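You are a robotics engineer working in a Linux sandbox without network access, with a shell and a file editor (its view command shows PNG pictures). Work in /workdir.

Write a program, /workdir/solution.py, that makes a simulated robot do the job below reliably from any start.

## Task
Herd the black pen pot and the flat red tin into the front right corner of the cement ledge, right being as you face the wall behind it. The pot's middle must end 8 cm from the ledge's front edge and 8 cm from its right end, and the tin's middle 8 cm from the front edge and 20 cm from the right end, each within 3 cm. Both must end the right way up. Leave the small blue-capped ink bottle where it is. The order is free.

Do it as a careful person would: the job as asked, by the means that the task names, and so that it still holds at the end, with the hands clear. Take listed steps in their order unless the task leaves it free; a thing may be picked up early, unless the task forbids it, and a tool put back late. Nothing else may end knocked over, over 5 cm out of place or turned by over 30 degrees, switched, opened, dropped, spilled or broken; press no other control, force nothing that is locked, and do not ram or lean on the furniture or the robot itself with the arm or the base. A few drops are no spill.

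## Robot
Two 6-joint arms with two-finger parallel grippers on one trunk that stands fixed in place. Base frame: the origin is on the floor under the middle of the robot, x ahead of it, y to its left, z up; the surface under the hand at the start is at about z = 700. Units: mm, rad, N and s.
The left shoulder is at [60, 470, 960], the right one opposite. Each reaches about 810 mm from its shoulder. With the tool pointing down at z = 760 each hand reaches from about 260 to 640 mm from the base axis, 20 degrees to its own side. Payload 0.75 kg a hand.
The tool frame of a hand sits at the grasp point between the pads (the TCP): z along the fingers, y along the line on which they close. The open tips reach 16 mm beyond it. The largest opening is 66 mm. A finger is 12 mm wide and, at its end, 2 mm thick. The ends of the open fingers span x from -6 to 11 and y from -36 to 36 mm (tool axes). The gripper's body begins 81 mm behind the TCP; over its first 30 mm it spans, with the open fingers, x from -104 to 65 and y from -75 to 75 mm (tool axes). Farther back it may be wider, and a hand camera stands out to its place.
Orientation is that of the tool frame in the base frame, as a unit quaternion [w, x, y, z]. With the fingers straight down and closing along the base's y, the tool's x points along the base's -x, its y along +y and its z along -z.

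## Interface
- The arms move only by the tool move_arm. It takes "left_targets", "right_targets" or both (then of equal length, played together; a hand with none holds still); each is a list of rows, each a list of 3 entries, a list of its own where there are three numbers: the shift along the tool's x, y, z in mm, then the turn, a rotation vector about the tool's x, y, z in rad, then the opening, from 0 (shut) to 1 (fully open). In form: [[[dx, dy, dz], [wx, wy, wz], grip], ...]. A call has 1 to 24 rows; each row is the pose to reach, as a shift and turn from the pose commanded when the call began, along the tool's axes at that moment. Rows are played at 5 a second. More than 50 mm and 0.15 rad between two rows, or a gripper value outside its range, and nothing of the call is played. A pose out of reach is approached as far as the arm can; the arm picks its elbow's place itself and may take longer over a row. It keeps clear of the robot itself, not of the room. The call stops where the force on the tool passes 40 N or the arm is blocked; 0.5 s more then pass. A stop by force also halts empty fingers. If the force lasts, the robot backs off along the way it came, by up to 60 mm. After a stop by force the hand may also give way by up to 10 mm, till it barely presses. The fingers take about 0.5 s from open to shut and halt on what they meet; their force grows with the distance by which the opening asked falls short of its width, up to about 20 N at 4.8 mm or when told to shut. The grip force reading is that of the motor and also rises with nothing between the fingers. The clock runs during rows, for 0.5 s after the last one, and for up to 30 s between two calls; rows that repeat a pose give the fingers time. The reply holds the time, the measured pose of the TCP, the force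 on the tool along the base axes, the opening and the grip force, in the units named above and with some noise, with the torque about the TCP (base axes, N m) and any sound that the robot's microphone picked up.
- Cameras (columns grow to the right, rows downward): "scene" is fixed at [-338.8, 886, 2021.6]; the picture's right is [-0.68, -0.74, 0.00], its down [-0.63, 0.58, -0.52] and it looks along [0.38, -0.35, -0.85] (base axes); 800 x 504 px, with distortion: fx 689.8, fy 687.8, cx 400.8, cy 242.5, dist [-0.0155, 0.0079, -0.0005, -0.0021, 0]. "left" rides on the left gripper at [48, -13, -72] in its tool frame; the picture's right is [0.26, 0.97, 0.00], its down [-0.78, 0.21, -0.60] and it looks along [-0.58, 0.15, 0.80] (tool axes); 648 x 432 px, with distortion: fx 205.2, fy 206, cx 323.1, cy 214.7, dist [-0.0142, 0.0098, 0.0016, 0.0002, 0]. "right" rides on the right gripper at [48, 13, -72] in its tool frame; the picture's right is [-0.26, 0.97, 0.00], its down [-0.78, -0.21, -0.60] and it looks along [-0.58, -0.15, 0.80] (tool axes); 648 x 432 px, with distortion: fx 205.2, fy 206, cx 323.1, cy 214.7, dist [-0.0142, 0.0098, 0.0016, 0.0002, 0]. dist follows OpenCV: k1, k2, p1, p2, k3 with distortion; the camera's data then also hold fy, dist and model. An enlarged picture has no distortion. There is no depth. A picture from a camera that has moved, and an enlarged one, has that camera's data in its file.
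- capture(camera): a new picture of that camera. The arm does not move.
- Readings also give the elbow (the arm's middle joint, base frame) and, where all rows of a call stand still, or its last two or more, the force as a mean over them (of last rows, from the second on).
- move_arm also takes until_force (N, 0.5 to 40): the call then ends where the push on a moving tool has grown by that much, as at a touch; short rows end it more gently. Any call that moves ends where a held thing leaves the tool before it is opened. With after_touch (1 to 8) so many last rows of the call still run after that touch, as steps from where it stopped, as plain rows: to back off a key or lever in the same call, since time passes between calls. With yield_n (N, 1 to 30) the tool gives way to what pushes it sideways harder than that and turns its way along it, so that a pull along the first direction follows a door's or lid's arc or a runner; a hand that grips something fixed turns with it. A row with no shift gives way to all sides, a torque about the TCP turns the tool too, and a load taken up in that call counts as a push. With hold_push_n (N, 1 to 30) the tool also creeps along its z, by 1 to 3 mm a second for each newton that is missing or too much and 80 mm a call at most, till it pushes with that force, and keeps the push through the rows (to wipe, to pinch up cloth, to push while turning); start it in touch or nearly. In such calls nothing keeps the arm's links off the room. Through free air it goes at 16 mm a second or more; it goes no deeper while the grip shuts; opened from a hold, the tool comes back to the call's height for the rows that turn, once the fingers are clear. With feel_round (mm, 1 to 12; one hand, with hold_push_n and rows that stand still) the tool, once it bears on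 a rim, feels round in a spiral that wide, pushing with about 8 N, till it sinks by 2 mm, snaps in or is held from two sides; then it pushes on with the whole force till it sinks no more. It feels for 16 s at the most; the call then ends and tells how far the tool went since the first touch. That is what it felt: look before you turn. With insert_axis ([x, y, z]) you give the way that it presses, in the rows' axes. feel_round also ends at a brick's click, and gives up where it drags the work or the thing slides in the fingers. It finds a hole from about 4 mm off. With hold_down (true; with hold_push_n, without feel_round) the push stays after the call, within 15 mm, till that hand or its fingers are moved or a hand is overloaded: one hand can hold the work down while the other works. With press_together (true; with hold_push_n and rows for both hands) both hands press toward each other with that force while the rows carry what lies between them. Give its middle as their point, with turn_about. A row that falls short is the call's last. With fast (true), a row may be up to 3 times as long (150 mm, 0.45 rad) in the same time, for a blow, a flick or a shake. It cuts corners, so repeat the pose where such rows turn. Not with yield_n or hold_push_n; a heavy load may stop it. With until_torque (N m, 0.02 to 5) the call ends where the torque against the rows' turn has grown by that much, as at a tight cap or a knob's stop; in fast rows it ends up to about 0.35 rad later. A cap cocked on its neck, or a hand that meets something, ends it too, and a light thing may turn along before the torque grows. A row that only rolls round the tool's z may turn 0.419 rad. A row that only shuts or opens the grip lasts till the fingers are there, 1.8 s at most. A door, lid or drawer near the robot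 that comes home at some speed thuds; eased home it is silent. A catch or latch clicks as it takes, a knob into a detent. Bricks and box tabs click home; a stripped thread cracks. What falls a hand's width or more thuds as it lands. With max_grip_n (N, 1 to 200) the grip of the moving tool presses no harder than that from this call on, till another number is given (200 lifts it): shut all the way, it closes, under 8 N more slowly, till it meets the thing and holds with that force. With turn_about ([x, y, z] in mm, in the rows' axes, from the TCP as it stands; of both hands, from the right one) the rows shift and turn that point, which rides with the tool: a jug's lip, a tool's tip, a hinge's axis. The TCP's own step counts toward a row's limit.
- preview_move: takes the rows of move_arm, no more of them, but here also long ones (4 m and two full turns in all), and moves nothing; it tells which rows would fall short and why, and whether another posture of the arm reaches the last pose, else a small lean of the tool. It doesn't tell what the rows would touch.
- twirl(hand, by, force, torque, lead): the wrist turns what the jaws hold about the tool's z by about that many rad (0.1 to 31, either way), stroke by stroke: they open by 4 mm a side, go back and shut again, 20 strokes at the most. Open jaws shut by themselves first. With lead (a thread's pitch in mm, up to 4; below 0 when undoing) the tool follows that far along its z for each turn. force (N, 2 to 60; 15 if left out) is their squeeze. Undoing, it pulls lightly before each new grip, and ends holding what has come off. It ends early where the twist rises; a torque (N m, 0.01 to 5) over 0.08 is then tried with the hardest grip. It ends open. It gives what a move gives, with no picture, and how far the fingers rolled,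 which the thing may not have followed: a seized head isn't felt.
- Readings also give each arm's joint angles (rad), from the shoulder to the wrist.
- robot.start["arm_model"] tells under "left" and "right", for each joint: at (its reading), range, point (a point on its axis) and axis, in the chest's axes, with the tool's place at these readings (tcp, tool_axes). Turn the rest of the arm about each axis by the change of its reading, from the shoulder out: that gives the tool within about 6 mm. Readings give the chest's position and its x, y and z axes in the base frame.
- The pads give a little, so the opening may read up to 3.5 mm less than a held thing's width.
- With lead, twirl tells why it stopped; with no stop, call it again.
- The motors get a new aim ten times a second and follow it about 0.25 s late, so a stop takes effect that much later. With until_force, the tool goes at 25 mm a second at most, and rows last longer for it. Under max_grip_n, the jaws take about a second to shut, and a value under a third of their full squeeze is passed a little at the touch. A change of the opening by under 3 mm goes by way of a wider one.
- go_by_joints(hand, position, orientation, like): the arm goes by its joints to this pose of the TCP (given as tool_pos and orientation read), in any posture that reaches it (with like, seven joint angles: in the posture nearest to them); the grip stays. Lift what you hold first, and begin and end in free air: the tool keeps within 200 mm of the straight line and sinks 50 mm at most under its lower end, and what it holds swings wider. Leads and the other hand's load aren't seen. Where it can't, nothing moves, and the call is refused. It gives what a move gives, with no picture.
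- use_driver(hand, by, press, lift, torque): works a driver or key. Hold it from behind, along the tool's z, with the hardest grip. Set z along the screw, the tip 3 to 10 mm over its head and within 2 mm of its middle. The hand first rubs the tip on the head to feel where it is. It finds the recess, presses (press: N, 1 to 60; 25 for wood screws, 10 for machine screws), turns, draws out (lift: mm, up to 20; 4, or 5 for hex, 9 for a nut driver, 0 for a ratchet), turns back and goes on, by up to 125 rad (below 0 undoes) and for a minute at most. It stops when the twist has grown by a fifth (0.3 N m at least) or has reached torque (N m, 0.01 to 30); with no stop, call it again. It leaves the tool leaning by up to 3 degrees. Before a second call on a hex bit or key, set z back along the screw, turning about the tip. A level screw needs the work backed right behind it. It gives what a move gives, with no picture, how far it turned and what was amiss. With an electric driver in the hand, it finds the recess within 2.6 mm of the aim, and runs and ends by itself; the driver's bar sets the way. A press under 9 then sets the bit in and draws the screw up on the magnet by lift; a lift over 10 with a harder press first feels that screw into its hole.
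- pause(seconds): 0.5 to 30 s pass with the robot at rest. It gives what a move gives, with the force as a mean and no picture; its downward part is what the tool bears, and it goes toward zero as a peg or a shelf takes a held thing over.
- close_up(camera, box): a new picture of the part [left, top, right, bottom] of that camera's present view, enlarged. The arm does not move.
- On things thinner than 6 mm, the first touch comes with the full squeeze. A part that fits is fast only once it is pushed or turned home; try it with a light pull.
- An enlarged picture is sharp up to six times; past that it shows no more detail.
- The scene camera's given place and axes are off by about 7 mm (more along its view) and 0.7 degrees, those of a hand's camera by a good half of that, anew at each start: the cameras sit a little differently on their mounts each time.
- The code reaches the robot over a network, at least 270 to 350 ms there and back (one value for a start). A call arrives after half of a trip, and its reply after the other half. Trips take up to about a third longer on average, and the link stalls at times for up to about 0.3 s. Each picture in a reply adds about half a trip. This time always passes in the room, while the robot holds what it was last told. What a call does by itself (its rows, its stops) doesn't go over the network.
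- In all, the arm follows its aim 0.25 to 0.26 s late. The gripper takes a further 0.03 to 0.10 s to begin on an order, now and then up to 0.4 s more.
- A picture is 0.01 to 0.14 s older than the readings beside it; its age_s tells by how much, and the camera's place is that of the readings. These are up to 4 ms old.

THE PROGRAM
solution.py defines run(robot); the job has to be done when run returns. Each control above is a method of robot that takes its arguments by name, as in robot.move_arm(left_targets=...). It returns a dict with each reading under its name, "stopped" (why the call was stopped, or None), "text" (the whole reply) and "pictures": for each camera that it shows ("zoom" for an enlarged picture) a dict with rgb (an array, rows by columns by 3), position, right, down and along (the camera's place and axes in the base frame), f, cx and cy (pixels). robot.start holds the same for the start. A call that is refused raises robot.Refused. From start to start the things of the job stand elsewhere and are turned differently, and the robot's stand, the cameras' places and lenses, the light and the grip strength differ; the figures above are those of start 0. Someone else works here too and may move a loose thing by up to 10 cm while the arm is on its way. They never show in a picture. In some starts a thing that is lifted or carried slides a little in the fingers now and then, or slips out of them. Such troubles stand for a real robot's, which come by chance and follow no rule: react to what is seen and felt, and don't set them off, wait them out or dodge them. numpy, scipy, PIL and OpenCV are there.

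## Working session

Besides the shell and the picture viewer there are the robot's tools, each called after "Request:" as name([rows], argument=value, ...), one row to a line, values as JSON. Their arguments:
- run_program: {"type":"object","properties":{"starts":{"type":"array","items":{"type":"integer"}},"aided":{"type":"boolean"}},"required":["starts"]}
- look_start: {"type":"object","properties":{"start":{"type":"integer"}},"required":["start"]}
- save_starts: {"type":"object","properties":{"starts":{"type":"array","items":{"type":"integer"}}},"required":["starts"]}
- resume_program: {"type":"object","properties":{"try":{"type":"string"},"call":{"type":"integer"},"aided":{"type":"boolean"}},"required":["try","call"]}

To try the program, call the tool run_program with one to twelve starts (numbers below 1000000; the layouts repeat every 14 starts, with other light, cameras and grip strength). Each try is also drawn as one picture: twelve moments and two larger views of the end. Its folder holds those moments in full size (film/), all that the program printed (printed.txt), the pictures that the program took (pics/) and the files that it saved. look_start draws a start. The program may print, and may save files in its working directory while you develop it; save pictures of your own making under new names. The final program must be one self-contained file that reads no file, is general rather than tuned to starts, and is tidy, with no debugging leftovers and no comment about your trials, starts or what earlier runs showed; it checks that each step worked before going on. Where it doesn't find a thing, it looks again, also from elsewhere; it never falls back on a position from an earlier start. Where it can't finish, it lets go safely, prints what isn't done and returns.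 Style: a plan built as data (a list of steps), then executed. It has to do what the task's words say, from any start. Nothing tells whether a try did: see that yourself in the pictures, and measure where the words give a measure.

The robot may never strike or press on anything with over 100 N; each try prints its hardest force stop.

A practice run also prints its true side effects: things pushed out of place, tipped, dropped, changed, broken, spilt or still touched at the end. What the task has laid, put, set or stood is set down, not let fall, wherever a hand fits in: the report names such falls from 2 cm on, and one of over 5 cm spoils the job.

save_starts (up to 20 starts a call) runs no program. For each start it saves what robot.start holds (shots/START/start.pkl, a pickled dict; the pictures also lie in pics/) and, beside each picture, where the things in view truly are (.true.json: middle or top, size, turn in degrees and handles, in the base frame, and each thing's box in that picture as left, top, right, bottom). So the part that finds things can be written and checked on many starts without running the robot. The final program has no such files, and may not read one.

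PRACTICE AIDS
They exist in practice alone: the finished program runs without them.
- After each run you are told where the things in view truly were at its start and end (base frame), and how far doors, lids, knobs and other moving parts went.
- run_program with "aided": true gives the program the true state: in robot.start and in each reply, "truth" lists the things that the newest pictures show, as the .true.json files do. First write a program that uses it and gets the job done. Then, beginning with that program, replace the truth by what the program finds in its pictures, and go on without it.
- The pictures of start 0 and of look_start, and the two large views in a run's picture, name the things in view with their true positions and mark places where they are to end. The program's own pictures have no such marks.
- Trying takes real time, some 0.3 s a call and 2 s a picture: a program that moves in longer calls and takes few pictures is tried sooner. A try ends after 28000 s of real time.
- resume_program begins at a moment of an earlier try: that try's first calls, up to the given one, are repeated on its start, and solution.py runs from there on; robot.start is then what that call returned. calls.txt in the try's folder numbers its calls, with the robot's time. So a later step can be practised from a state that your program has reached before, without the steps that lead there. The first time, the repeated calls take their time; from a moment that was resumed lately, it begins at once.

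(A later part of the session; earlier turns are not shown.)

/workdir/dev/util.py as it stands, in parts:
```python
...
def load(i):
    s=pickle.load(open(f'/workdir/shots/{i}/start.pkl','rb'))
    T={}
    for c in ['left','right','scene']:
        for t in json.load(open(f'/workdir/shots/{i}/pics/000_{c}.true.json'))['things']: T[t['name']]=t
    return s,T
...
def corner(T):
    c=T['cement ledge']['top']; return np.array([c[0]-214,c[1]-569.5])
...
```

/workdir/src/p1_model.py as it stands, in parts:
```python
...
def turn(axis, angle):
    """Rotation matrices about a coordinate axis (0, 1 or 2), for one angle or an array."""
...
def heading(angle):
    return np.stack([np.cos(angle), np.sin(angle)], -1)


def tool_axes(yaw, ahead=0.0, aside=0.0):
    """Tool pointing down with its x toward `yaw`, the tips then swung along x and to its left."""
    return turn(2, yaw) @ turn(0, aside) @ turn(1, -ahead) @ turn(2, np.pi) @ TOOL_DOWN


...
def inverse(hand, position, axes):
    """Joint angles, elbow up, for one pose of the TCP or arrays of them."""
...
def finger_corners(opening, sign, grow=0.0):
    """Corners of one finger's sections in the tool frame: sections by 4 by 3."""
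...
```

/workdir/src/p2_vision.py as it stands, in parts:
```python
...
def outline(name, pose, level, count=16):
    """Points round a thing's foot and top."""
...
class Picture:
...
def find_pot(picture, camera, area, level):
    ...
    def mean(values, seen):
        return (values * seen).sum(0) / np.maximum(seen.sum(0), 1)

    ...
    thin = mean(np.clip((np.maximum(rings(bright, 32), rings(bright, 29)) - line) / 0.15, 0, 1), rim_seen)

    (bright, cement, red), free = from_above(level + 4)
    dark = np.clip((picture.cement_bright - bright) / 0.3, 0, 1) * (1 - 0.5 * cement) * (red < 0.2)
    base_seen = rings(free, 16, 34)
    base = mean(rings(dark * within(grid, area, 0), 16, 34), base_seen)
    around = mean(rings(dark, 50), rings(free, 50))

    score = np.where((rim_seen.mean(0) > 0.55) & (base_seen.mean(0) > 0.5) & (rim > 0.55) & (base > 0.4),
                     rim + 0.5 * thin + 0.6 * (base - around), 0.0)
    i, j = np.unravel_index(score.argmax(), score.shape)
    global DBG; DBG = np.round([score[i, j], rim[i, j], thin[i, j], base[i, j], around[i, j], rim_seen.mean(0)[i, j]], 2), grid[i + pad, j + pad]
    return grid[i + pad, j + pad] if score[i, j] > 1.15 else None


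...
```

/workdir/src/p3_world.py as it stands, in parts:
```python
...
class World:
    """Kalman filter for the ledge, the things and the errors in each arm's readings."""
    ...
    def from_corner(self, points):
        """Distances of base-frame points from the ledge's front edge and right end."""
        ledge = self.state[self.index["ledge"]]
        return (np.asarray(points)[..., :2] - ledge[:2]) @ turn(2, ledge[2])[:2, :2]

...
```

```bash
cd /workdir; python3 -c "
import sys; sys.path.insert(0,'dev')
from util import *
def ray(i,u):
    p=load(i)[0]['pictures']['scene']; d=p['along']+p['right']*(u[0]-p['cx'])/p['f']+p['down']*(u[1]-p['cy'])/p['fy']; return p['position'],d/np.linalg.norm(d)
def tri(obs):
    A=np.zeros((3,3));b=np.zeros(3)
    for i,u in obs:
        o,d=ray(i,u); M=np.eye(3)-np.outer(d,d); A+=M;b+=M@o
    return np.linalg.solve(A,b).round()
print('top front-left corner',tri([(0,(327,315)),(2,(480,251)),(3,(381,99)),(5,(330,80)),(12,(430,286)),(9,(328,317))]))
print('bottom',tri([(2,(482,274)),(12,(431,312)),(4,(400,306)),(8,(486,277)),(9,(330,327))]))
"
sed -i 's/(rim_seen.mean(0) > 0.55)/(rim_seen.mean(0) > 0.6)/; s/score\[i, j\] > 1.15/score[i, j] > 1.25/' src/p2_vision.py
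cat > src/p4_plan.py <<'E'
# ---------------------------------------------------------------- planning the strokes

PUSH_OPENING = 46.0
STANDOFF = {"pot": 14.0, "tin": 20.0}  # gap behind a thing where the fingers come down
BACK_OFF = 14.0
TRAVEL_HEIGHT = 125.0  # of the hand's lowest point over the ledge
STAND_FRONT = 200.0  # the hand keeps ahead of this x, clear of the robot's stand
STROKE_COST, HAND_CHANGE_COST = 70.0, 60.0

# Ways to hold the hand for a push along +x, as arrays.  `tcp` is the TCP's place as the fingers
# touch, seen from the thing's rearmost point on the ledge; `corners` are the hand's, from the TCP.
Stances = namedtuple("Stances", "axes tcp opening longest cost corners")
# One push.  `poses` are the TCP's places: above, down, pushed, backed off and up again.
Stroke = namedtuple("Stroke", "thing hand start end axes opening poses cost")


def box_points(ranges, spacing):
    axes = [np.linspace(lo, hi, int(np.ceil((hi - lo) / spacing)) + 1) for lo, hi in ranges]
    points = np.stack(np.meshgrid(*axes), -1).reshape(-1, 3)
    return points[np.any((points == points.min(0)) | (points == points.max(0)), axis=1)]


def finger_points(opening, sign):
    """Points along one finger's four edges and the middles of its faces."""
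    corners = finger_corners(opening, sign)
    lines = np.concatenate([corners, (corners + np.roll(corners, 1, 1)) / 2], 1)
    return np.vstack([np.linspace(a, b, int((a - b)[0, 2] // 3) + 1).reshape(-1, 3) for a, b in zip(lines, lines[1:])])


BODY_POINTS = np.vstack([box_points(box, 14.0) for box in HAND_BOXES])


def hand_points(opening):
    return np.vstack([finger_points(opening, -1)[::3], finger_points(opening, 1)[::3], BODY_POINTS])


def hand_corners(opening):
    return np.vstack([finger_corners(opening, sign)[[0, 2]].reshape(-1, 3) for sign in (-1, 1)]
                     + [box_points(box, np.inf)[:0] if False else np.array(list(itertools.product(*box)), float)
                        for box in HAND_BOXES])


def gap_to(name, pose, points):
    """Level distance of points from a thing's footprint, below zero inside it."""
    offsets = points[..., :2] - pose[:2]
    if name != "tin":
        return np.linalg.norm(offsets, axis=-1) - RADIUS[name]
    beyond = np.abs(offsets @ turn(2, pose[2])[:2, :2]) - TIN_HALF
    return np.linalg.norm(np.maximum(beyond, 0), axis=-1) + np.minimum(beyond.max(-1), 0)


def clearance(name, pose, points, level):
    """Least distance between points and a thing, taken as solid up to its top."""
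    return np.maximum(gap_to(name, pose, points), points[..., 2] - level - HEIGHT[name]).min()


def pot_contact(fingers, opening):
    """Where the pot's middle rests against the fingers, and the contact's badness; or None."""
    across = np.arange(-30.0, 30.5, 1.5) + np.vstack(fingers)[np.vstack(fingers)[:, 2].argmin(), 1] * (opening == 0)

    def reach(points, lift=0.0):
        points = points[points[:, 2] + lift < HEIGHT["pot"]]
        room = POT_RADIUS**2 - (across[:, None] - points[:, 1]) ** 2
        ahead = np.where(room > 0, points[:, 0] + np.sqrt(np.abs(room)), -1e3)
        return ahead.max(1), points[ahead.argmax(1)]

    if opening == 0:
        ahead, touch = reach(np.vstack(fingers))
        k = ahead.argmax()
        return (np.array([ahead[k], across[k]]), 0.0) if touch[k, 2] < 50 else None
    (ahead_a, touch_a), (ahead_b, touch_b) = (reach(f) for f in fingers)
    k = np.abs(ahead_a - ahead_b).argmin()
    middle = np.array([max(ahead_a[k], ahead_b[k]), across[k]])
    sines = np.sort([(touch[k, 1] - middle[1]) / POT_RADIUS for touch in (touch_a, touch_b)]) * [-1, 1]
    slope = max(reach(f, -6.0)[0][k] - reach(f)[0][k] for f in fingers) / 6
    if abs(ahead_a[k] - ahead_b[k]) > 4 or sines.min() < 0.25 or sines.max() > 0.82 or slope > 0.75:
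        return None
    return middle, 40 * slope + 30 * np.ptp(sines) + 0.15 * max(touch_a[k, 2], touch_b[k, 2])


def tin_contact(fingers, opening):
    """Middle of the line on which the fingers meet the tin, and the contact's badness; or None."""
    if max(f[:, 2].min() for f in fingers[:2 if opening else 1]) > 25:
        return None
    low = [f[f[:, 2] < HEIGHT["tin"]] for f in fingers]
    fronts = np.array([f[f[:, 0] > f[:, 0].max() - 1.0].mean(0) for f in low])
    uneven = abs(fronts[0, 0] - fronts[1, 0])
    if opening and uneven > 10:
        return None
    return (fronts.mean(0)[:2], 2 * uneven) if opening else (fronts[fronts[:, 0].argmax(), :2], 0.0)


def make_stances(name):
    """All sound ways to push a thing: in the cradle of the open fingers, or with their shut tips."""
    rows = []
    for opening, twists, longest in ((PUSH_OPENING, (0, -20, 20, 180, 160, -160), 130.0),
                                     (0.0, range(-135, 181, 45), 40.0)):
        shapes, corners = [finger_points(opening, sign) for sign in (-1, 1)], hand_corners(opening)
        for ahead, aside, twist in itertools.product((-20, -10, 0, 10, 20, 30, 45), range(-50, 51, 10), twists):
            axes = tool_axes(0.0, np.radians(ahead), np.radians(aside)) @ turn(2, np.radians(twist))
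            fingers, body = [s @ axes.T for s in shapes], BODY_POINTS @ axes.T
            lowest = min(f[:, 2].min() for f in fingers)
            for height in (14.0, 26.0, 38.0, 52.0) if name == "pot" else (12.0,):
                lift = np.array([0.0, 0.0, height - lowest])
                highest_tip = max(f[:, 2].min() for f in fingers) + lift[2]
                if body[:, 2].min() + lift[2] < 22 or highest_tip > 68:
                    continue
                contact = (pot_contact if name == "pot" else tin_contact)([f + lift for f in fingers], opening)
                if contact is None:
                    continue
                middle = contact[0] + ([0.0, 0.0] if name == "pot" else [RADIUS[name] - 15, 0.0])
                over = np.linalg.norm(body[:, :2] - middle, axis=1) - RADIUS[name]
                if np.maximum(over, body[:, 2] + lift[2] - HEIGHT[name]).min() < 11:
                    continue
                touch = contact[0] - [POT_RADIUS if name == "pot" else 0.0, 0.0]
                cost = (contact[1] + 0.5 * abs(ahead - 15) + 0.4 * abs(aside) + 0.15 * abs(twist)
                        + (50 if opening == 0 else 0))
                rows.append((axes, np.r_[-touch, lift[2]], opening, longest, cost, corners @ axes.T))
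    return Stances(*(np.array(column) for column in zip(*rows)))


def tin_depths(pose, direction, opening):
    """How far behind its middle the tin can first be touched, and where it settles on the fingers."""
    ring = outline("tin", np.r_[0.0, 0.0, pose[2] - direction], 0.0)[:4, :2]
    border = np.linspace(ring, np.roll(ring, 1, 0), 60).reshape(-1, 2)

    def depth(low, high):
        return -border[(border[:, 1] > low) & (border[:, 1] < high), 0].min()

    half = opening / 2
    return (max(depth(half - 8, half + 22), depth(-half - 22, -half + 8)),
            (depth(half - 1, half + 8) + depth(-half - 8, -half + 1)) / 2)


def strain(joints):
    """Cost of arm postures for nearing a limit of reach or of the wrist; infinite beyond it."""
    margin = np.min([joints[..., 2] - 0.6, 1.15 - joints[..., 1], joints[..., 4] - 0.35, 2.1 - joints[..., 4],
                     1.9 - np.abs(joints[..., 3]), 2.95 - np.abs(joints[..., 5])], axis=0)
    return np.where(margin > 0, 100 * np.maximum(0.25 - margin, 0), np.inf)


def room_gap(world, points):
    """Distance of sets of hand points from the wall, the water bottle and the robot's stand."""
    local = world.from_corner(points)
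    return np.min([LEDGE_DEPTH - local[..., 0], LEDGE_FREE - local[..., 1], points[..., 0] - STAND_FRONT + 10],
                  axis=0).min(-1)


def tightness(gap, least, ample):
    """Cost of a gap: none when ample, infinite under the least."""
    return np.where(gap < least, np.inf, 50 * np.maximum(ample - gap, 0) / (ample - least))


class Planner:
    """Finds the strokes that bring the things to their goals without touching anything else."""

    def __init__(self, world):
        self.world = world
        self.stances = {name: make_stances(name) for name in GOALS}
        self.shapes = {opening: hand_points(opening) for opening in (0.0, PUSH_OPENING)}

    def slide_cost(self, name, start, end, others):
        """Cost of a thing's own straight way, for nearing the ledge's edges and the other things."""
        path = np.linspace(start, end, 9)
        local = self.world.from_corner(path)
        gaps = [(local[:, 0], 56, 72), (local[:, 1], 56, 72), (LEDGE_DEPTH - local[:, 0] - RADIUS[name], 6, 20)]
        gaps += [(gap_to(other, pose, path) - RADIUS[name], *((14, 40) if other == "ink" else (2, 16)))
                 for other, pose in others.items()]
        # A gap that is tight already may stay so, as long as the thing does not move further in.
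        return sum(float(tightness(gap.min(), least, ample)) if gap[0] >= least
                   else 50.0 if gap.min() > gap[0] - 1.0 else np.inf for gap, least, ample in gaps)

    def stroke(self, name, pose, end, others, last_hand):
        """The best single push of a thing from its pose to `end`, or None."""
        stances, level = self.stances[name], self.world.level
        way = end - pose[:2]
        length, direction = np.linalg.norm(way), np.arctan2(way[1], way[0])
        along, facing = np.r_[heading(direction), 0.0], turn(2, direction)
        first, settled = np.full((2, len(stances.cost)), POT_RADIUS)
        for opening in self.shapes if name == "tin" else ():
            same = stances.opening == opening
            first[same], settled[same] = tin_depths(pose, direction, opening)
        origin = np.r_[pose[:2], level] + stances.tcp @ facing.T
        down = origin - (first + STANDOFF[name])[:, None] * along
        pushed = origin + (length - settled)[:, None] * along
        axes, corners = facing @ stances.axes, stances.corners @ facing.T
        rise = np.outer(level + TRAVEL_HEIGHT - origin[:, 2] - corners[..., 2].min(1), [0, 0, 1])
        poses = np.stack([down + rise, down, pushed, pushed - BACK_OFF * along, pushed - BACK_OFF * along + rise], 1)
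        room = np.minimum(room_gap(self.world, corners + down[:, None]), room_gap(self.world, corners + pushed[:, None]))
        cost = stances.cost + tightness(room, 9, 28)
        usable = np.flatnonzero(np.isfinite(cost) & (stances.longest >= length - 1))
        costs = np.array([cost[usable] + strain(inverse(hand, poses[usable][:, [0, 1, 2, 4]], axes[usable, None])).max(1)
                          + HAND_CHANGE_COST * (hand != last_hand) for hand in HANDS])
        best = None
        for index in np.argsort(costs, axis=None)[:60]:
            hand, k = np.unravel_index(index, costs.shape)
            total, k = costs[hand, k], usable[k]
            if total >= (best.cost if best else np.inf):
                break
            points = self.shapes[stances.opening[k]] @ axes[k].T
            points = points[points[:, 2] + down[k, 2] < level + TRAVEL_HEIGHT]
            swept = points + np.linspace(down[k], pushed[k], 2 + int(length // 25))[:, None]
            for other, place in others.items():
                total += tightness(clearance(other, place, swept, level), 10, 24)
            if total < (best.cost if best else np.inf):
                best = Stroke(name, HANDS[hand], pose, end, axes[k], stances.opening[k], poses[k], float(total))
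        return best

    def route(self, name, things, goal, last_hand):
        """Strokes that take a thing to a goal, by a search that tests a stroke only when it is next."""
        others = {other: pose for other, pose in things.items() if other != name}
        start, longest = things[name], self.stances[name].longest.max()
        if np.linalg.norm(start[:2] - goal) > 1 and np.isinf(self.slide_cost(name, goal + 1e3, goal + 1e3, {}) * 0
                                                            + self.blocked(name, goal, others)):
            return None
        fan = np.vstack([heading(np.radians(np.arange(0, 360, 15))) * length for length in (40.0, 80.0, 125.0)])
        count, done, tested = itertools.count(), set(), 0
        queue = [(0.0, next(count), 0.0, start[:2], [], True)]

        def ahead(place):
            distance = np.linalg.norm(goal - place)
            return 1.3 * (distance + (STROKE_COST + 20) * np.ceil(distance / longest - 1e-6))

        while queue and tested < 1500:
            _, _, cost, place, strokes, known = heapq.heappop(queue)
            arrived = np.linalg.norm(goal - place) < 1e-6
            cell = "goal" if arrived else tuple(np.round(place / 16))
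            if cell in done:
                continue
            here = np.r_[strokes[-1].end, start[2:]] if strokes else start
            if not known:
                extra = self.slide_cost(name, here[:2], place, others)
                if np.isfinite(extra):
                    tested += 1
                    stroke = self.stroke(name, here, place, others, strokes[-1].hand if strokes else last_hand)
                    if stroke:
                        cost += extra + stroke.cost
                        heapq.heappush(queue, (cost + ahead(place), next(count), cost, place, strokes + [stroke], True))
                continue
            if arrived:
                return strokes, cost
            done.add(cell)
            parts = np.ceil(np.linalg.norm(goal - place) / longest)
            for target in [goal if parts == 1 else place + (goal - place) / parts, *(place + fan)]:
                total = cost + np.linalg.norm(target - place) + STROKE_COST
                heapq.heappush(queue, (total + 20 + ahead(target), next(count), total, target, strokes, False))
        return None

    def blocked(self, name, goal, others):
        return np.inf if any(gap_to(o, pose, goal) < RADIUS[name] + 2 for o, pose in others.items()) else 0.0

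    def strokes(self, unplaced, last_hand):
        """Strokes for the whole job: pot first, else tin first, else one of them out of the way first."""
        goals = [(name, self.world.goal(name)) for name in unplaced]
        orders = [goals, goals[::-1]][:len(goals)]
        for moved in GOALS:
            other = [(name, goal) for name, goal in goals if name != moved]
            orders += [[(moved, self.world.place("ledge", [x, y, 0])[:2]), *other, (moved, self.world.goal(moved))]
                       for x, y in ((90, 330), (220, 90), (220, 300)) if other]
        for order in orders:
            things, hand, strokes = dict(self.world.things), last_hand, []
            for name, goal in order:
                found = self.route(name, things, goal, hand)
                if not found:
                    break
                strokes += found[0]
                things[name], hand = np.r_[goal, things[name][2:]], strokes[-1].hand
            else:
                return strokes
        return None


E
cat > dev/pt.py <<'E'
import sys,glob,time; sys.path.insert(0,'/workdir/dev')
from util import corner,load
exec(''.join(open(f).read() for f in sorted(glob.glob('/workdir/src/p[1234]_*.py'))))
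np.set_printoptions(suppress=True,linewidth=200)
NM={'pot':'pot for spent markers','tin':'magnet tin','ink':'ink refill pot'}
w=World(); t=time.time(); P=Planner(w); print('stances',time.time()-t,{n:(len(s.cost),(s.opening>0).sum()) for n,s in P.stances.items()})
def setup(i):
    s,T=load(i); w.state[:2]=corner(T)
    w.things={n:np.array(T[NM[n]]['centre'][:2]) for n in NM}
    w.things['tin']=np.r_[w.things['tin'],np.radians(T[NM['tin']]['yaw'])]
def desc(s):
    d=np.arctan2(*(s.end-s.start[:2])[::-1]); z=turn(2,-d)@s.axes[:,2]; x=turn(2,-d)@s.axes[:,0]
    return '%s %s d%.0f L%.0f o%.0f a%.0f s%.0f tw%.0f h%.0f c%.0f'%(s.thing,s.hand[0],np.degrees(d)%360,np.linalg.norm(s.end-s.start[:2]),s.opening,np.degrees(np.arcsin(z[0])),np.degrees(np.arctan2(z[1],-z[2])),np.degrees(np.arctan2(x[1],x[0])),(s.poses[1]+s.axes@TIP)[2]-700,s.cost)
if __name__=='__main__':
  for i in range(14):
    setup(i); t=time.time(); S=P.strokes(['pot','tin'],'right')
    print(i,'%.1fs'%(time.time()-t),' | '.join(map(desc,S)) if S else None)
E
python3 dev/pt.py
```

```text
top front-left corner [176. 606. 829.]
bottom [173. 613. 784.]
stances 0.8197908401489258 {'pot': (834, np.int64(409)), 'tin': (436, np.int64(41))}
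0 0.1s pot l d255 L125 o46 a20 s0 tw-0 h28 c67 | pot l d253 L51 o46 a20 s-0 tw-0 h28 c7 | tin l d270 L125 o46 a20 s-10 tw4 h18 c9 | tin l d270 L125 o46 a20 s-10 tw4 h18 c8 | tin l d239 L31 o46 a20 s-0 tw-0 h14 c3
1 0.0s pot r d228 L104 o46 a-10 s-0 tw-0 h39 c31 | tin l d240 L125 o46 a20 s-0 tw-0 h14 c63 | tin l d248 L101 o46 a20 s0 tw-0 h14 c3
2 0.1s pot r d165 L125 o46 a0 s-20 tw161 h61 c103 | pot r d228 L128 o46 a-10 s-10 tw-2 h57 c89 | tin l d225 L125 o46 a-10 s-0 tw-0 h13 c84 | tin l d212 L27 o46 a10 s10 tw-2 h17 c8
3 2.3s pot r d105 L125 o46 a30 s-30 tw-4 h63 c105 | pot l d225 L125 o46 a-10 s20 tw22 h48 c200 | pot r d180 L125 o46 a-10 s-20 tw-22 h48 c145 | pot r d211 L45 o46 a0 s0 tw-0 h52 c51 | tin l d165 L40 o46 a-20 s-0 tw-0 h14 c92 | tin l d212 L89 o46 a10 s-0 tw-0 h13 c5
4 0.1s pot r d187 L90 o46 a-10 s-10 tw-2 h57 c66 | tin l d270 L80 o46 a10 s0 tw-0 h13 c66 | tin l d235 L116 o46 a10 s-0 tw-0 h13 c3
5 0.1s pot l d240 L125 o46 a-10 s20 tw22 h48 c188 | pot l d225 L125 o46 a20 s20 tw13 h60 c52 | pot l d189 L118 o46 a-10 s20 tw22 h48 c93 | tin l d225 L125 o46 a20 s0 tw-0 h14 c3 | tin l d246 L65 o46 a20 s0 tw-0 h14 c3
6 0.1s pot l d255 L125 o46 a20 s10 tw-4 h58 c79 | pot l d240 L125 o46 a30 s20 tw-11 h49 c34 | pot l d219 L116 o46 a30 s40 tw-20 h44 c52 | tin l d270 L125 o46 a20 s-10 tw4 h18 c7 | tin l d262 L84 o46 a10 s-0 tw-0 h13 c3
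7 0.0s pot l d240 L125 o46 a20 s10 tw-4 h44 c75 | pot l d236 L127 o46 a20 s-0 tw-0 h28 c7 | pot l d236 L127 o46 a20 s-0 tw-0 h54 c15 | tin l d255 L125 o46 a20 s0 tw-0 h14 c4 | tin l d255 L125 o46 a20 s-10 tw4 h18 c7 | tin l d255 L81 o46 a20 s-10 tw4 h18 c7
8 0.1s pot r d180 L125 o46 a-10 s-10 tw-2 h57 c68 | pot r d217 L53 o46 a-10 s-0 tw-0 h39 c27 | tin l d240 L125 o46 a10 s-0 tw-0 h13 c63 | tin l d225 L125 o46 a20 s10 tw-4 h18 c7 | tin l d180 L24 o46 a-0 s10 tw-0 h16 c36
9 0.0s pot r d234 L98 o46 a-10 s0 tw-0 h39 c43 | tin l d281 L74 o46 a0 s-10 tw-0 h16 c128 | tin l d281 L74 o46 a0 s-10 tw-0 h16 c31
10 0.1s pot r d225 L125 o46 a-10 s-0 tw-0 h53 c69 | pot r d236 L36 o46 a10 s-0 tw-0 h53 c17 | tin l d255 L125 o46 a10 s0 tw-0 h13 c65 | tin l d255 L125 o46 a10 s0 tw-0 h13 c3 | tin l d263 L18 o46 a10 s0 tw-0 h13 c3
11 0.1s pot r d176 L86 o46 a10 s-0 tw-0 h53 c19 | tin l d270 L125 o46 a10 s-10 tw2 h17 c72 | tin l d257 L30 o46 a10 s0 tw-0 h13 c3
12 0.5s pot l d255 L80 o46 a20 s20 tw13 h60 c103 | pot l d240 L125 o46 a30 s40 tw-20 h44 c50 | pot l d240 L125 o46 a30 s30 tw4 h63 c73 | pot r d195 L97 o46 a-10 s0 tw-0 h39 c93 | tin l d267 L126 o46 a20 s-10 tw4 h18 c66 | tin l d267 L126 o46 a10 s0 tw-0 h13 c7
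13 0.1s pot r d167 L114 o46 a10 s-0 tw-0 h53 c25 | tin r d135 L80 o46 a10 s-10 tw2 h17 c26 | tin l d233 L81 o46 a20 s10 tw-4 h18 c73
```

```bash
cd /workdir; wc -l src/* dev/*.py; cat src/p1_model.py src/p2_vision.py
```

```text
  124 src/p1_model.py
  255 src/p2_vision.py
  205 src/p3_world.py
  272 src/p4_plan.py
  110 dev/lib0.py
   17 dev/pt.py
    8 dev/sheet.py
   29 dev/util.py
   42 dev/vt.py
 1062 total
"""Herd the pen pot and the tin into the front right corner of the ledge.

The things are only ever pushed along the ledge with the fingertips.  The hand cameras
measure them against the ledge's own edges, a route of short strokes is planned as a list
of steps, and after each stroke the robot looks again and plans anew.
Units are mm and rad; everything is in the base frame unless its name says otherwise.
"""
import heapq
import itertools
from collections import namedtuple

import cv2
import numpy as np
from scipy.spatial.transform import Rotation

# ---------------------------------------------------------------- the job and the things

GOALS = {"pot": (80.0, 80.0), "tin": (80.0, 200.0)}  # from the front edge, from the right end
TOLERANCE = 30.0
GOOD_ENOUGH = 10.0

LEDGE_HEIGHT = 700.0
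LEDGE_DEPTH = 428.0
LEDGE_FREE = 800.0  # length of the ledge between its right end and the water bottle
POT_RADIUS = 40.0
TIN_HALF = np.array([36.0, 51.0])
HEIGHT = {"pot": 98.0, "tin": 40.0, "ink": 59.0}
RADIUS = {"pot": POT_RADIUS, "tin": float(np.hypot(*TIN_HALF)), "ink": 22.0}
CAP_RADIUS = 16.0

# ---------------------------------------------------------------- arms and hands

HANDS = ("left", "right")
SIDE = {"left": -1.0, "right": 1.0}
UPPER_ARM, ELBOW_OFFSET = np.hypot(300.0, 60.0), np.arctan2(60.0, 300.0)
FOREARM, WRIST_TO_TCP = 300.0, 199.7
LINK_TO_TOOL = np.array([[0.0, 0.0, 1.0], [0.0, 1.0, 0.0], [-1.0, 0.0, 0.0]])
TOOL_DOWN = np.diag([-1.0, 1.0, -1.0])
TIP = np.array([2.5, 0.0, 16.0])  # the middle between the fingertips, tool frame
FULL_OPENING = 66.0
CAMERA_AT = {"left": np.array([48.0, -13.0, -72.0]), "right": np.array([48.0, 13.0, -72.0])}
CAMERA_AXES = {"left": np.array([[0.26, 0.97, 0.0], [-0.78, 0.21, -0.6], [-0.58, 0.15, 0.8]]),
               "right": np.array([[-0.26, 0.97, 0.0], [-0.78, -0.21, -0.6], [-0.58, -0.15, 0.8]])}
# Sections of a finger in the tool frame: z, x from, x to, and y from, y to beyond its tip's pad.
FINGER = np.array([[16, -3, 8, 0, 2], [-35, -21, 21, 4.5, 23], [-48, -25, 29, 5.5, 25],
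                   [-58, -20, 22, 6.5, 25], [-73, -19, 20, 6.5, 25]], float)
# Boxes round the rest of the hand, as ranges of the tool's x, y and z.
HAND_BOXES = (((-19, 20), (-76, 76), (-98, -73)), ((-33, 33), (-35, 35), (-215, -88)),
              ((20, 65), (-24, 24), (-94, -72)), ((-106, -33), (-24, 24), (-135, -100)))


def turn(axis, angle):
    """Rotation matrices about a coordinate axis (0, 1 or 2), for one angle or an array."""
    angle = np.asarray(angle, float)
    i, j = (axis + 1) % 3, (axis + 2) % 3
    matrix = np.zeros(angle.shape + (3, 3))
    matrix[..., axis, axis] = 1.0
    matrix[..., i, i] = matrix[..., j, j] = np.cos(angle)
    matrix[..., j, i] = np.sin(angle)
    matrix[..., i, j] = -np.sin(angle)
    return matrix


def rotation(vector):
    return Rotation.from_rotvec(vector).as_matrix()


def heading(angle):
    return np.stack([np.cos(angle), np.sin(angle)], -1)


def tool_axes(yaw, ahead=0.0, aside=0.0):
    """Tool pointing down with its x toward `yaw`, the tips then swung along x and to its left."""
    return turn(2, yaw) @ turn(0, aside) @ turn(1, -ahead) @ turn(2, np.pi) @ TOOL_DOWN


def shoulder(hand):
    return np.array([60.0, -470.0 * SIDE[hand], 960.0])


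def forward(hand, q):
    """Pose of the TCP for the six joint angles."""
    side = SIDE[hand]
    waist = turn(2, side * q[0])
    forearm = waist @ turn(1, q[1] + q[2] - np.pi / 2)
    wrist = (shoulder(hand) + (waist @ turn(1, q[1] + ELBOW_OFFSET))[:, 2] * UPPER_ARM
             + forearm[:, 0] * FOREARM)
    axes = forearm @ turn(0, side * q[3]) @ turn(1, q[4]) @ turn(0, side * q[5]) @ LINK_TO_TOOL
    return wrist + axes[:, 2] * WRIST_TO_TCP, axes


def inverse(hand, position, axes):
    """Joint angles, elbow up, for one pose of the TCP or arrays of them."""
    side = SIDE[hand]
    wrist = position - axes[..., 2] * WRIST_TO_TCP - shoulder(hand)
    span = np.linalg.norm(wrist, axis=-1)
    waist = np.arctan2(wrist[..., 1], wrist[..., 0])
    rise = np.arcsin(wrist[..., 2] / span)
    upper = np.arccos(np.clip((UPPER_ARM**2 + span**2 - FOREARM**2) / (2 * UPPER_ARM * span), -1, 1))
    lower = np.arccos(np.clip((FOREARM**2 + span**2 - UPPER_ARM**2) / (2 * FOREARM * span), -1, 1))
    lift, pitch = np.pi / 2 - rise - upper - ELBOW_OFFSET, lower - rise
    m = np.swapaxes(turn(2, waist) @ turn(1, pitch), -1, -2) @ axes @ LINK_TO_TOOL.T
    return np.stack([side * waist, lift, pitch - lift + np.pi / 2,
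                     side * np.arctan2(m[..., 1, 0], -m[..., 2, 0]),
                     np.arccos(np.clip(m[..., 0, 0], -1, 1)),
                     side * np.arctan2(m[..., 0, 1], m[..., 0, 2])], -1)


def gravity_levers(q):
    """How hard the arm's weight bears on shoulder, elbow and wrist; about 1 when stretched."""
    pitch = q[1] + q[2] - np.pi / 2
    upper, fore = UPPER_ARM * np.sin(q[1] + ELBOW_OFFSET), FOREARM * np.cos(pitch)
    tool = WRIST_TO_TCP * np.cos(pitch + q[4])
    return np.array([(upper + 0.55 * fore + 0.2 * tool) / 400, (fore + 0.4 * tool) / 300, tool / 200])


def finger_corners(opening, sign, grow=0.0):
    """Corners of one finger's sections in the tool frame: sections by 4 by 3."""
    return np.array([[[x, sign * (opening / 2 + y), z + (grow if z > 0 else 0.0)]
                      for x, y in ((x0 - grow, y0 - grow), (x1 + grow, y0 - grow),
                                   (x1 + grow, y1 + grow), (x0 - grow, y1 + grow))]
                     for z, x0, x1, y0, y1 in FINGER])


# ---------------------------------------------------------------- pictures

class Camera:
    """A lens (a picture's data) at a pose; the rows of `axes` are right, down and along."""

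    def __init__(self, lens, position, axes):
        self.lens, self.position, self.axes = lens, position, axes

    def project(self, points):
        """Pixels of points; what lies behind or far beside the camera lands off the picture."""
        local = (np.asarray(points, float) - self.position) @ self.axes.T
        depth = np.maximum(local[..., 2], 1e-3)
        x, y = local[..., 0] / depth, local[..., 1] / depth
        k1, k2, p1, p2 = self.lens["dist"][:4]
        r2 = np.minimum(x * x + y * y, 5.0)
        gain = 1 + k1 * r2 + k2 * r2 * r2
        xc, yc = np.clip(x, -3, 3), np.clip(y, -3, 3)
        u = x * gain + 2 * p1 * xc * yc + p2 * (r2 + 2 * xc * xc)
        v = y * gain + 2 * p2 * xc * yc + p1 * (r2 + 2 * yc * yc)
        pixels = np.stack([u * self.lens["f"] + self.lens["cx"], v * self.lens["fy"] + self.lens["cy"]], -1)
        return np.clip(pixels, -2e4, 2e4)

    def on_level(self, pixels, z):
        """Where the rays of pixels meet the level z; NaN for rays that do not point down."""
        lens = self.lens
        matrix = np.array([[lens["f"], 0, lens["cx"]], [0, lens["fy"], lens["cy"]], [0, 0, 1]])
        flat = cv2.undistortPoints(np.asarray(pixels, float).reshape(-1, 1, 2), matrix,
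                                   np.asarray(lens["dist"], float)).reshape(-1, 2)
        rays = np.c_[flat, np.ones(len(flat))] @ self.axes
        scale = (z - self.position[2]) / np.where(rays[:, 2] < -0.05, rays[:, 2], np.nan)
        return self.position[:2] + rays[:, :2] * scale[:, None]


def sample(image, pixels):
    """Bilinear values of a one-channel image at an array of pixels, 0 outside it."""
    grid = np.asarray(pixels, np.float32).reshape(-1, pixels.shape[-2], 2)
    return cv2.remap(image, grid, None, cv2.INTER_LINEAR).reshape(pixels.shape[:-1])


def paint_hull(image, pixels, value):
    hull = cv2.convexHull(np.round(pixels.reshape(-1, 2) * 8).astype(np.int32))
    cv2.fillConvexPoly(image, hull, value, shift=3)


def free_of_fingers(hand, lens, opening):
    """Mask of a hand camera's picture: 1 where neither a finger nor the border is."""
    camera = Camera(lens, CAMERA_AT[hand], CAMERA_AXES[hand])
    mask = np.zeros(lens["rgb"].shape[:2], np.float32)
    mask[2:-2, 2:-2] = 1.0
    for sign in (-1, 1):
        corners = finger_corners(opening, sign, grow=4.5)
        for section in zip(corners, corners[1:]):
            points = np.vstack(section)
            ahead = (points - camera.position) @ camera.axes[2]
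            points = points + np.maximum(6.0 - ahead, 0.0)[:, None] * camera.axes[2]
            paint_hull(mask, camera.project(points), 0.0)
    return mask


def outline(name, pose, level, count=16):
    """Points round a thing's foot and top."""
    if name == "tin":
        ring = (TIN_HALF * [[1, 1], [-1, 1], [-1, -1], [1, -1]]) @ turn(2, pose[2])[:2, :2].T
    else:
        ring = RADIUS[name] * heading(np.arange(count) * 2 * np.pi / count)
    return np.vstack([np.c_[pose[:2] + ring, np.full(len(ring), level + z)] for z in (0.0, HEIGHT[name])])


class Picture:
    """A hand camera's picture, split into brightness and two colour channels."""

    def __init__(self, hand, data, tool, opening):
        self.hand, self.data = hand, data
        self.joints = inverse(hand, *tool)
        position, axes = forward(hand, self.joints)
        self.mount_position = axes.T @ (np.asarray(data["position"]) - position)
        self.mount_axes = np.array([data["right"], data["down"], data["along"]]) @ axes
        self.free = free_of_fingers(hand, data, opening)
        r, g, b = cv2.split(np.log(cv2.GaussianBlur(data["rgb"].astype(np.float32), (0, 0), 0.8) + 4))
        self.bright, self.red, self.yellow = (r + g + b) / 3, r - g, (r + g) / 2 - b
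        self.cement = None
        self.cement_bright = 0.0

    def balance(self, pixels):
        """Refer the colours to the cement's, which most of these pixels show."""
        pixels = pixels[sample(self.free, pixels) > 0.99]
        if len(pixels) < 10:
            return False
        self.cement_bright = np.median(sample(self.bright, pixels))
        self.red = self.red - np.float32(np.median(sample(self.red, pixels)))
        self.yellow = self.yellow - np.float32(np.median(sample(self.yellow, pixels)))
        red, yellow = (cv2.GaussianBlur(c, (0, 0), 1.2) for c in (self.red, self.yellow))
        self.cement = ((yellow > -0.13) & (np.abs(red) < 0.12)).astype(np.float32)
        return True


def peak_offset(values, index):
    """Fraction of a step by which the true peak of each row lies beside its index."""
    rows = np.arange(len(values))
    before, at, after = (values[rows, np.clip(index + k, 0, values.shape[1] - 1)] for k in (-1, 0, 1))
    return np.clip(0.5 * (before - after) / np.minimum(before - 2 * at + after, -1e-6), -0.5, 0.5)


def straight_edges(picture, pixels, normals, reach, against_wall):
    """Sharp straight borders of the cement near a row of pixels, whose normals point into it.

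    Each is (score, offsets at the row's two ends, offset at each pixel or NaN where unseen).
    """
    pad = 8
    offsets = np.arange(-reach - pad, reach + pad + 1)
    strip = pixels[:, None] + offsets[:, None] * normals[:, None]
    slopes = [np.gradient(cv2.GaussianBlur(sample(c, strip), (1, 3), 0), axis=1)
              for c in (picture.bright, picture.yellow)]
    sharp = np.hypot(*(s - (np.roll(s, 3, 1) + np.roll(s, -3, 1)) / 2 for s in slopes))
    steep = np.hypot(*slopes)
    free, cement = sample(picture.free, strip) > 0.99, sample(picture.cement, strip) > 0.5
    free &= np.roll(free, 4, 1) & np.roll(free, -4, 1)
    inside = np.roll(cement, -4, 1) & np.roll(cement, -7, 1)
    edge = free & inside & (sharp > 0.009) & (steep >= np.roll(steep, 1, 1)) & (steep > np.roll(steep, -1, 1))
    if against_wall:
        edge &= ~np.roll(cement, 5, 1)
    vote = np.maximum(edge, 0.8 * (np.roll(edge, 1, 1) | np.roll(edge, -1, 1))) * 1.3 - 0.3 * free

    rows, ends = np.arange(len(pixels)), np.arange(-reach, reach + 1)
    share = np.linalg.norm(pixels - pixels[0], axis=1) / np.linalg.norm(pixels[-1] - pixels[0])
    lines = np.rint(ends[:, None, None] * (1 - share) + ends[:, None] * share).astype(int) + reach + pad
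    scores = vote[rows, lines].sum(-1)
    found = []
    for _ in range(4):
        a, b = np.unravel_index(scores.argmax(), scores.shape)
        if scores[a, b] < 7:
            break
        line = lines[a, b]
        near = line[:, None] + np.arange(-2, 3)
        strength = (edge * steep)[rows[:, None], near]
        best = near[rows, strength.argmax(1)]
        hits = np.where(strength.max(1) > 0, offsets[best] + peak_offset(steep, best), np.nan)
        found.append((scores[a, b], ends[[a, b]], hits))
        seen = ~np.isnan(hits)
        scores[(np.abs(lines[..., seen] - line[seen]) <= 3).mean(-1) > 0.4] = -np.inf
    return found


def steps_along(image, free, pixels, normals, reach, least):
    """Offset of the strongest rise of `image` along each normal; NaN where there is none."""
    offsets = np.arange(-reach - 1.0, reach + 1.5, 0.5)
    strip = pixels[:, None] + offsets[:, None] * normals[:, None]
    slope = np.gradient(sample(image, strip), 0.5, axis=1)
    best = (slope * np.exp(-0.5 * (offsets / (1.2 * reach)) ** 2))[:, 2:-2].argmax(1) + 2
    good = (slope[np.arange(len(best)), best] > least) & (sample(free, strip).min(1) > 0.99)
    return np.where(good, offsets[best] + 0.5 * peak_offset(slope, best), np.nan)


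def find_pot(picture, camera, area, level):
    """Middle of the upright pot in an area (low corner, high corner): a dark rim over a dark base."""
    cell, pad = 2.0, 28
    xs, ys = (np.arange(lo - (pad - 10) * cell, hi + (pad - 10) * cell, cell) for lo, hi in zip(*area))
    grid = np.stack(np.meshgrid(xs, ys, indexing="ij"), -1)
    directions = heading(np.arange(32) * 2 * np.pi / 32)

    def rings(image, *radii):
        steps = np.rint(np.vstack([directions * r for r in radii]) / cell).astype(int) + pad
        return np.array([image[i:i + len(xs) - 2 * pad, j:j + len(ys) - 2 * pad] for i, j in steps])

    def from_above(z):
        pixels = camera.project(np.dstack([grid, np.full(grid.shape[:2], z)]))
        return [sample(c, pixels) for c in (picture.bright, picture.cement, picture.red)], sample(picture.free, pixels) > 0.99

    def mean(values, seen):
        return (values * seen).sum(0) / np.maximum(seen.sum(0), 1)

    (bright, _, red), free = from_above(level + HEIGHT["pot"] - 2)
    rim_seen = rings(free, 45) & rings(free, 38)
    line = np.minimum(rings(bright, 39), rings(bright, 37))
    grey = rings(red, 38) < 0.2
    rim = mean(np.clip((rings(bright, 45) - line) / 0.25, -0.5, 1) * grey, rim_seen)
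    thin = mean(np.clip((np.maximum(rings(bright, 32), rings(bright, 29)) - line) / 0.15, 0, 1), rim_seen)

    (bright, cement, red), free = from_above(level + 4)
    dark = np.clip((picture.cement_bright - bright) / 0.3, 0, 1) * (1 - 0.5 * cement) * (red < 0.2)
    base_seen = rings(free, 16, 34)
    base = mean(rings(dark * within(grid, area, 0), 16, 34), base_seen)
    around = mean(rings(dark, 50), rings(free, 50))

    score = np.where((rim_seen.mean(0) > 0.6) & (base_seen.mean(0) > 0.5) & (rim > 0.55) & (base > 0.4),
                     rim + 0.5 * thin + 0.6 * (base - around), 0.0)
    i, j = np.unravel_index(score.argmax(), score.shape)
    global DBG; DBG = np.round([score[i, j], rim[i, j], thin[i, j], base[i, j], around[i, j], rim_seen.mean(0)[i, j]], 2), grid[i + pad, j + pad]
    return grid[i + pad, j + pad] if score[i, j] > 1.25 else None


def blobs(mask, least):
    """Pixel lists of a mask's connected parts, the largest first."""
    count, labels, stats, _ = cv2.connectedComponentsWithStats(mask.astype(np.uint8))
    order = sorted(range(1, count), key=lambda k: -stats[k, cv2.CC_STAT_AREA])
    return [np.argwhere(labels == k)[:, ::-1] for k in order[:6] if stats[k, cv2.CC_STAT_AREA] >= least]


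def within(points, area, margin):
    return np.all((points > area[0] - margin) & (points < area[1] + margin), axis=-1)


def find_tin(picture, camera, area, level, free):
    """Pose (x, y, yaw) of the flat-lying tin whose silhouette best covers the red in the picture."""
    red = cv2.morphologyEx(((picture.red > 0.22) & (free > 0.5)).astype(np.uint8), cv2.MORPH_OPEN, np.ones((3, 3)))
    parts = [p for p in blobs(red, 40) if within(camera.on_level(p.mean(0), level + 25)[0], area, 60)]
    if not parts:
        return None
    middle = camera.on_level(parts[0].mean(0), level + 25)[0]
    pixels = np.vstack([p for p in parts if np.linalg.norm(camera.on_level(p.mean(0), level + 25)[0] - middle) < 90])
    low, high = np.maximum(pixels.min(0) - 50, 0), pixels.max(0) + 50
    known = free[low[1]:high[1], low[0]:high[0]] > 0.5
    shape = np.zeros(known.shape, np.uint8)
    paint_hull(shape, pixels - low, 1)
    shape = (shape > 0) & known
    area_seen = np.count_nonzero(shape)

    def match(pose):
        corners = camera.project(outline("tin", pose, level))
        drawn = np.zeros(known.shape, np.uint8)
        paint_hull(drawn, corners - low, 1)
        common, visible = np.count_nonzero(drawn & shape), np.count_nonzero(drawn & known)
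        whole = cv2.contourArea(cv2.convexHull(corners.astype(np.float32)))
        return common / (visible + area_seen - common), visible / whole

    def climb(pose):
        best = match(pose)[0]
        for step in (12.0, 6.0, 3.0, 1.5):
            moves = [np.array(m) * [step, step, step / 60] for m in itertools.product((-1, 0, 1), repeat=3) if any(m)]
            for _ in range(8):
                value, k = max((match(pose + m)[0], k) for k, m in enumerate(moves))
                if value <= best:
                    break
                pose, best = pose + moves[k], value
        return best, pose

    _, pose = max((climb(np.r_[middle, yaw]) for yaw in np.arange(4) * np.pi / 4), key=lambda c: c[0])
    overlap, visible = match(pose)
    return pose if overlap > 0.8 and visible > 0.6 else None


def find_ink(picture, camera, area, level):
    """Middle of the ink bottle, from its blue cap."""
    blue = cv2.morphologyEx(((picture.yellow < -0.75) & (picture.red > -0.22)).astype(np.uint8),
                            cv2.MORPH_OPEN, np.ones((5, 5)))
    for pixels in blobs(blue, 30):
        points = camera.on_level(pixels, level + HEIGHT["ink"] - 5)
        if np.isnan(points).any() or not within(points.mean(0), area, 20):
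            continue
        width = min(cv2.minAreaRect(points.astype(np.float32))[1])
        if 1.3 * CAP_RADIUS < width < 2.8 * CAP_RADIUS:
            return points.mean(0)
    return None
```

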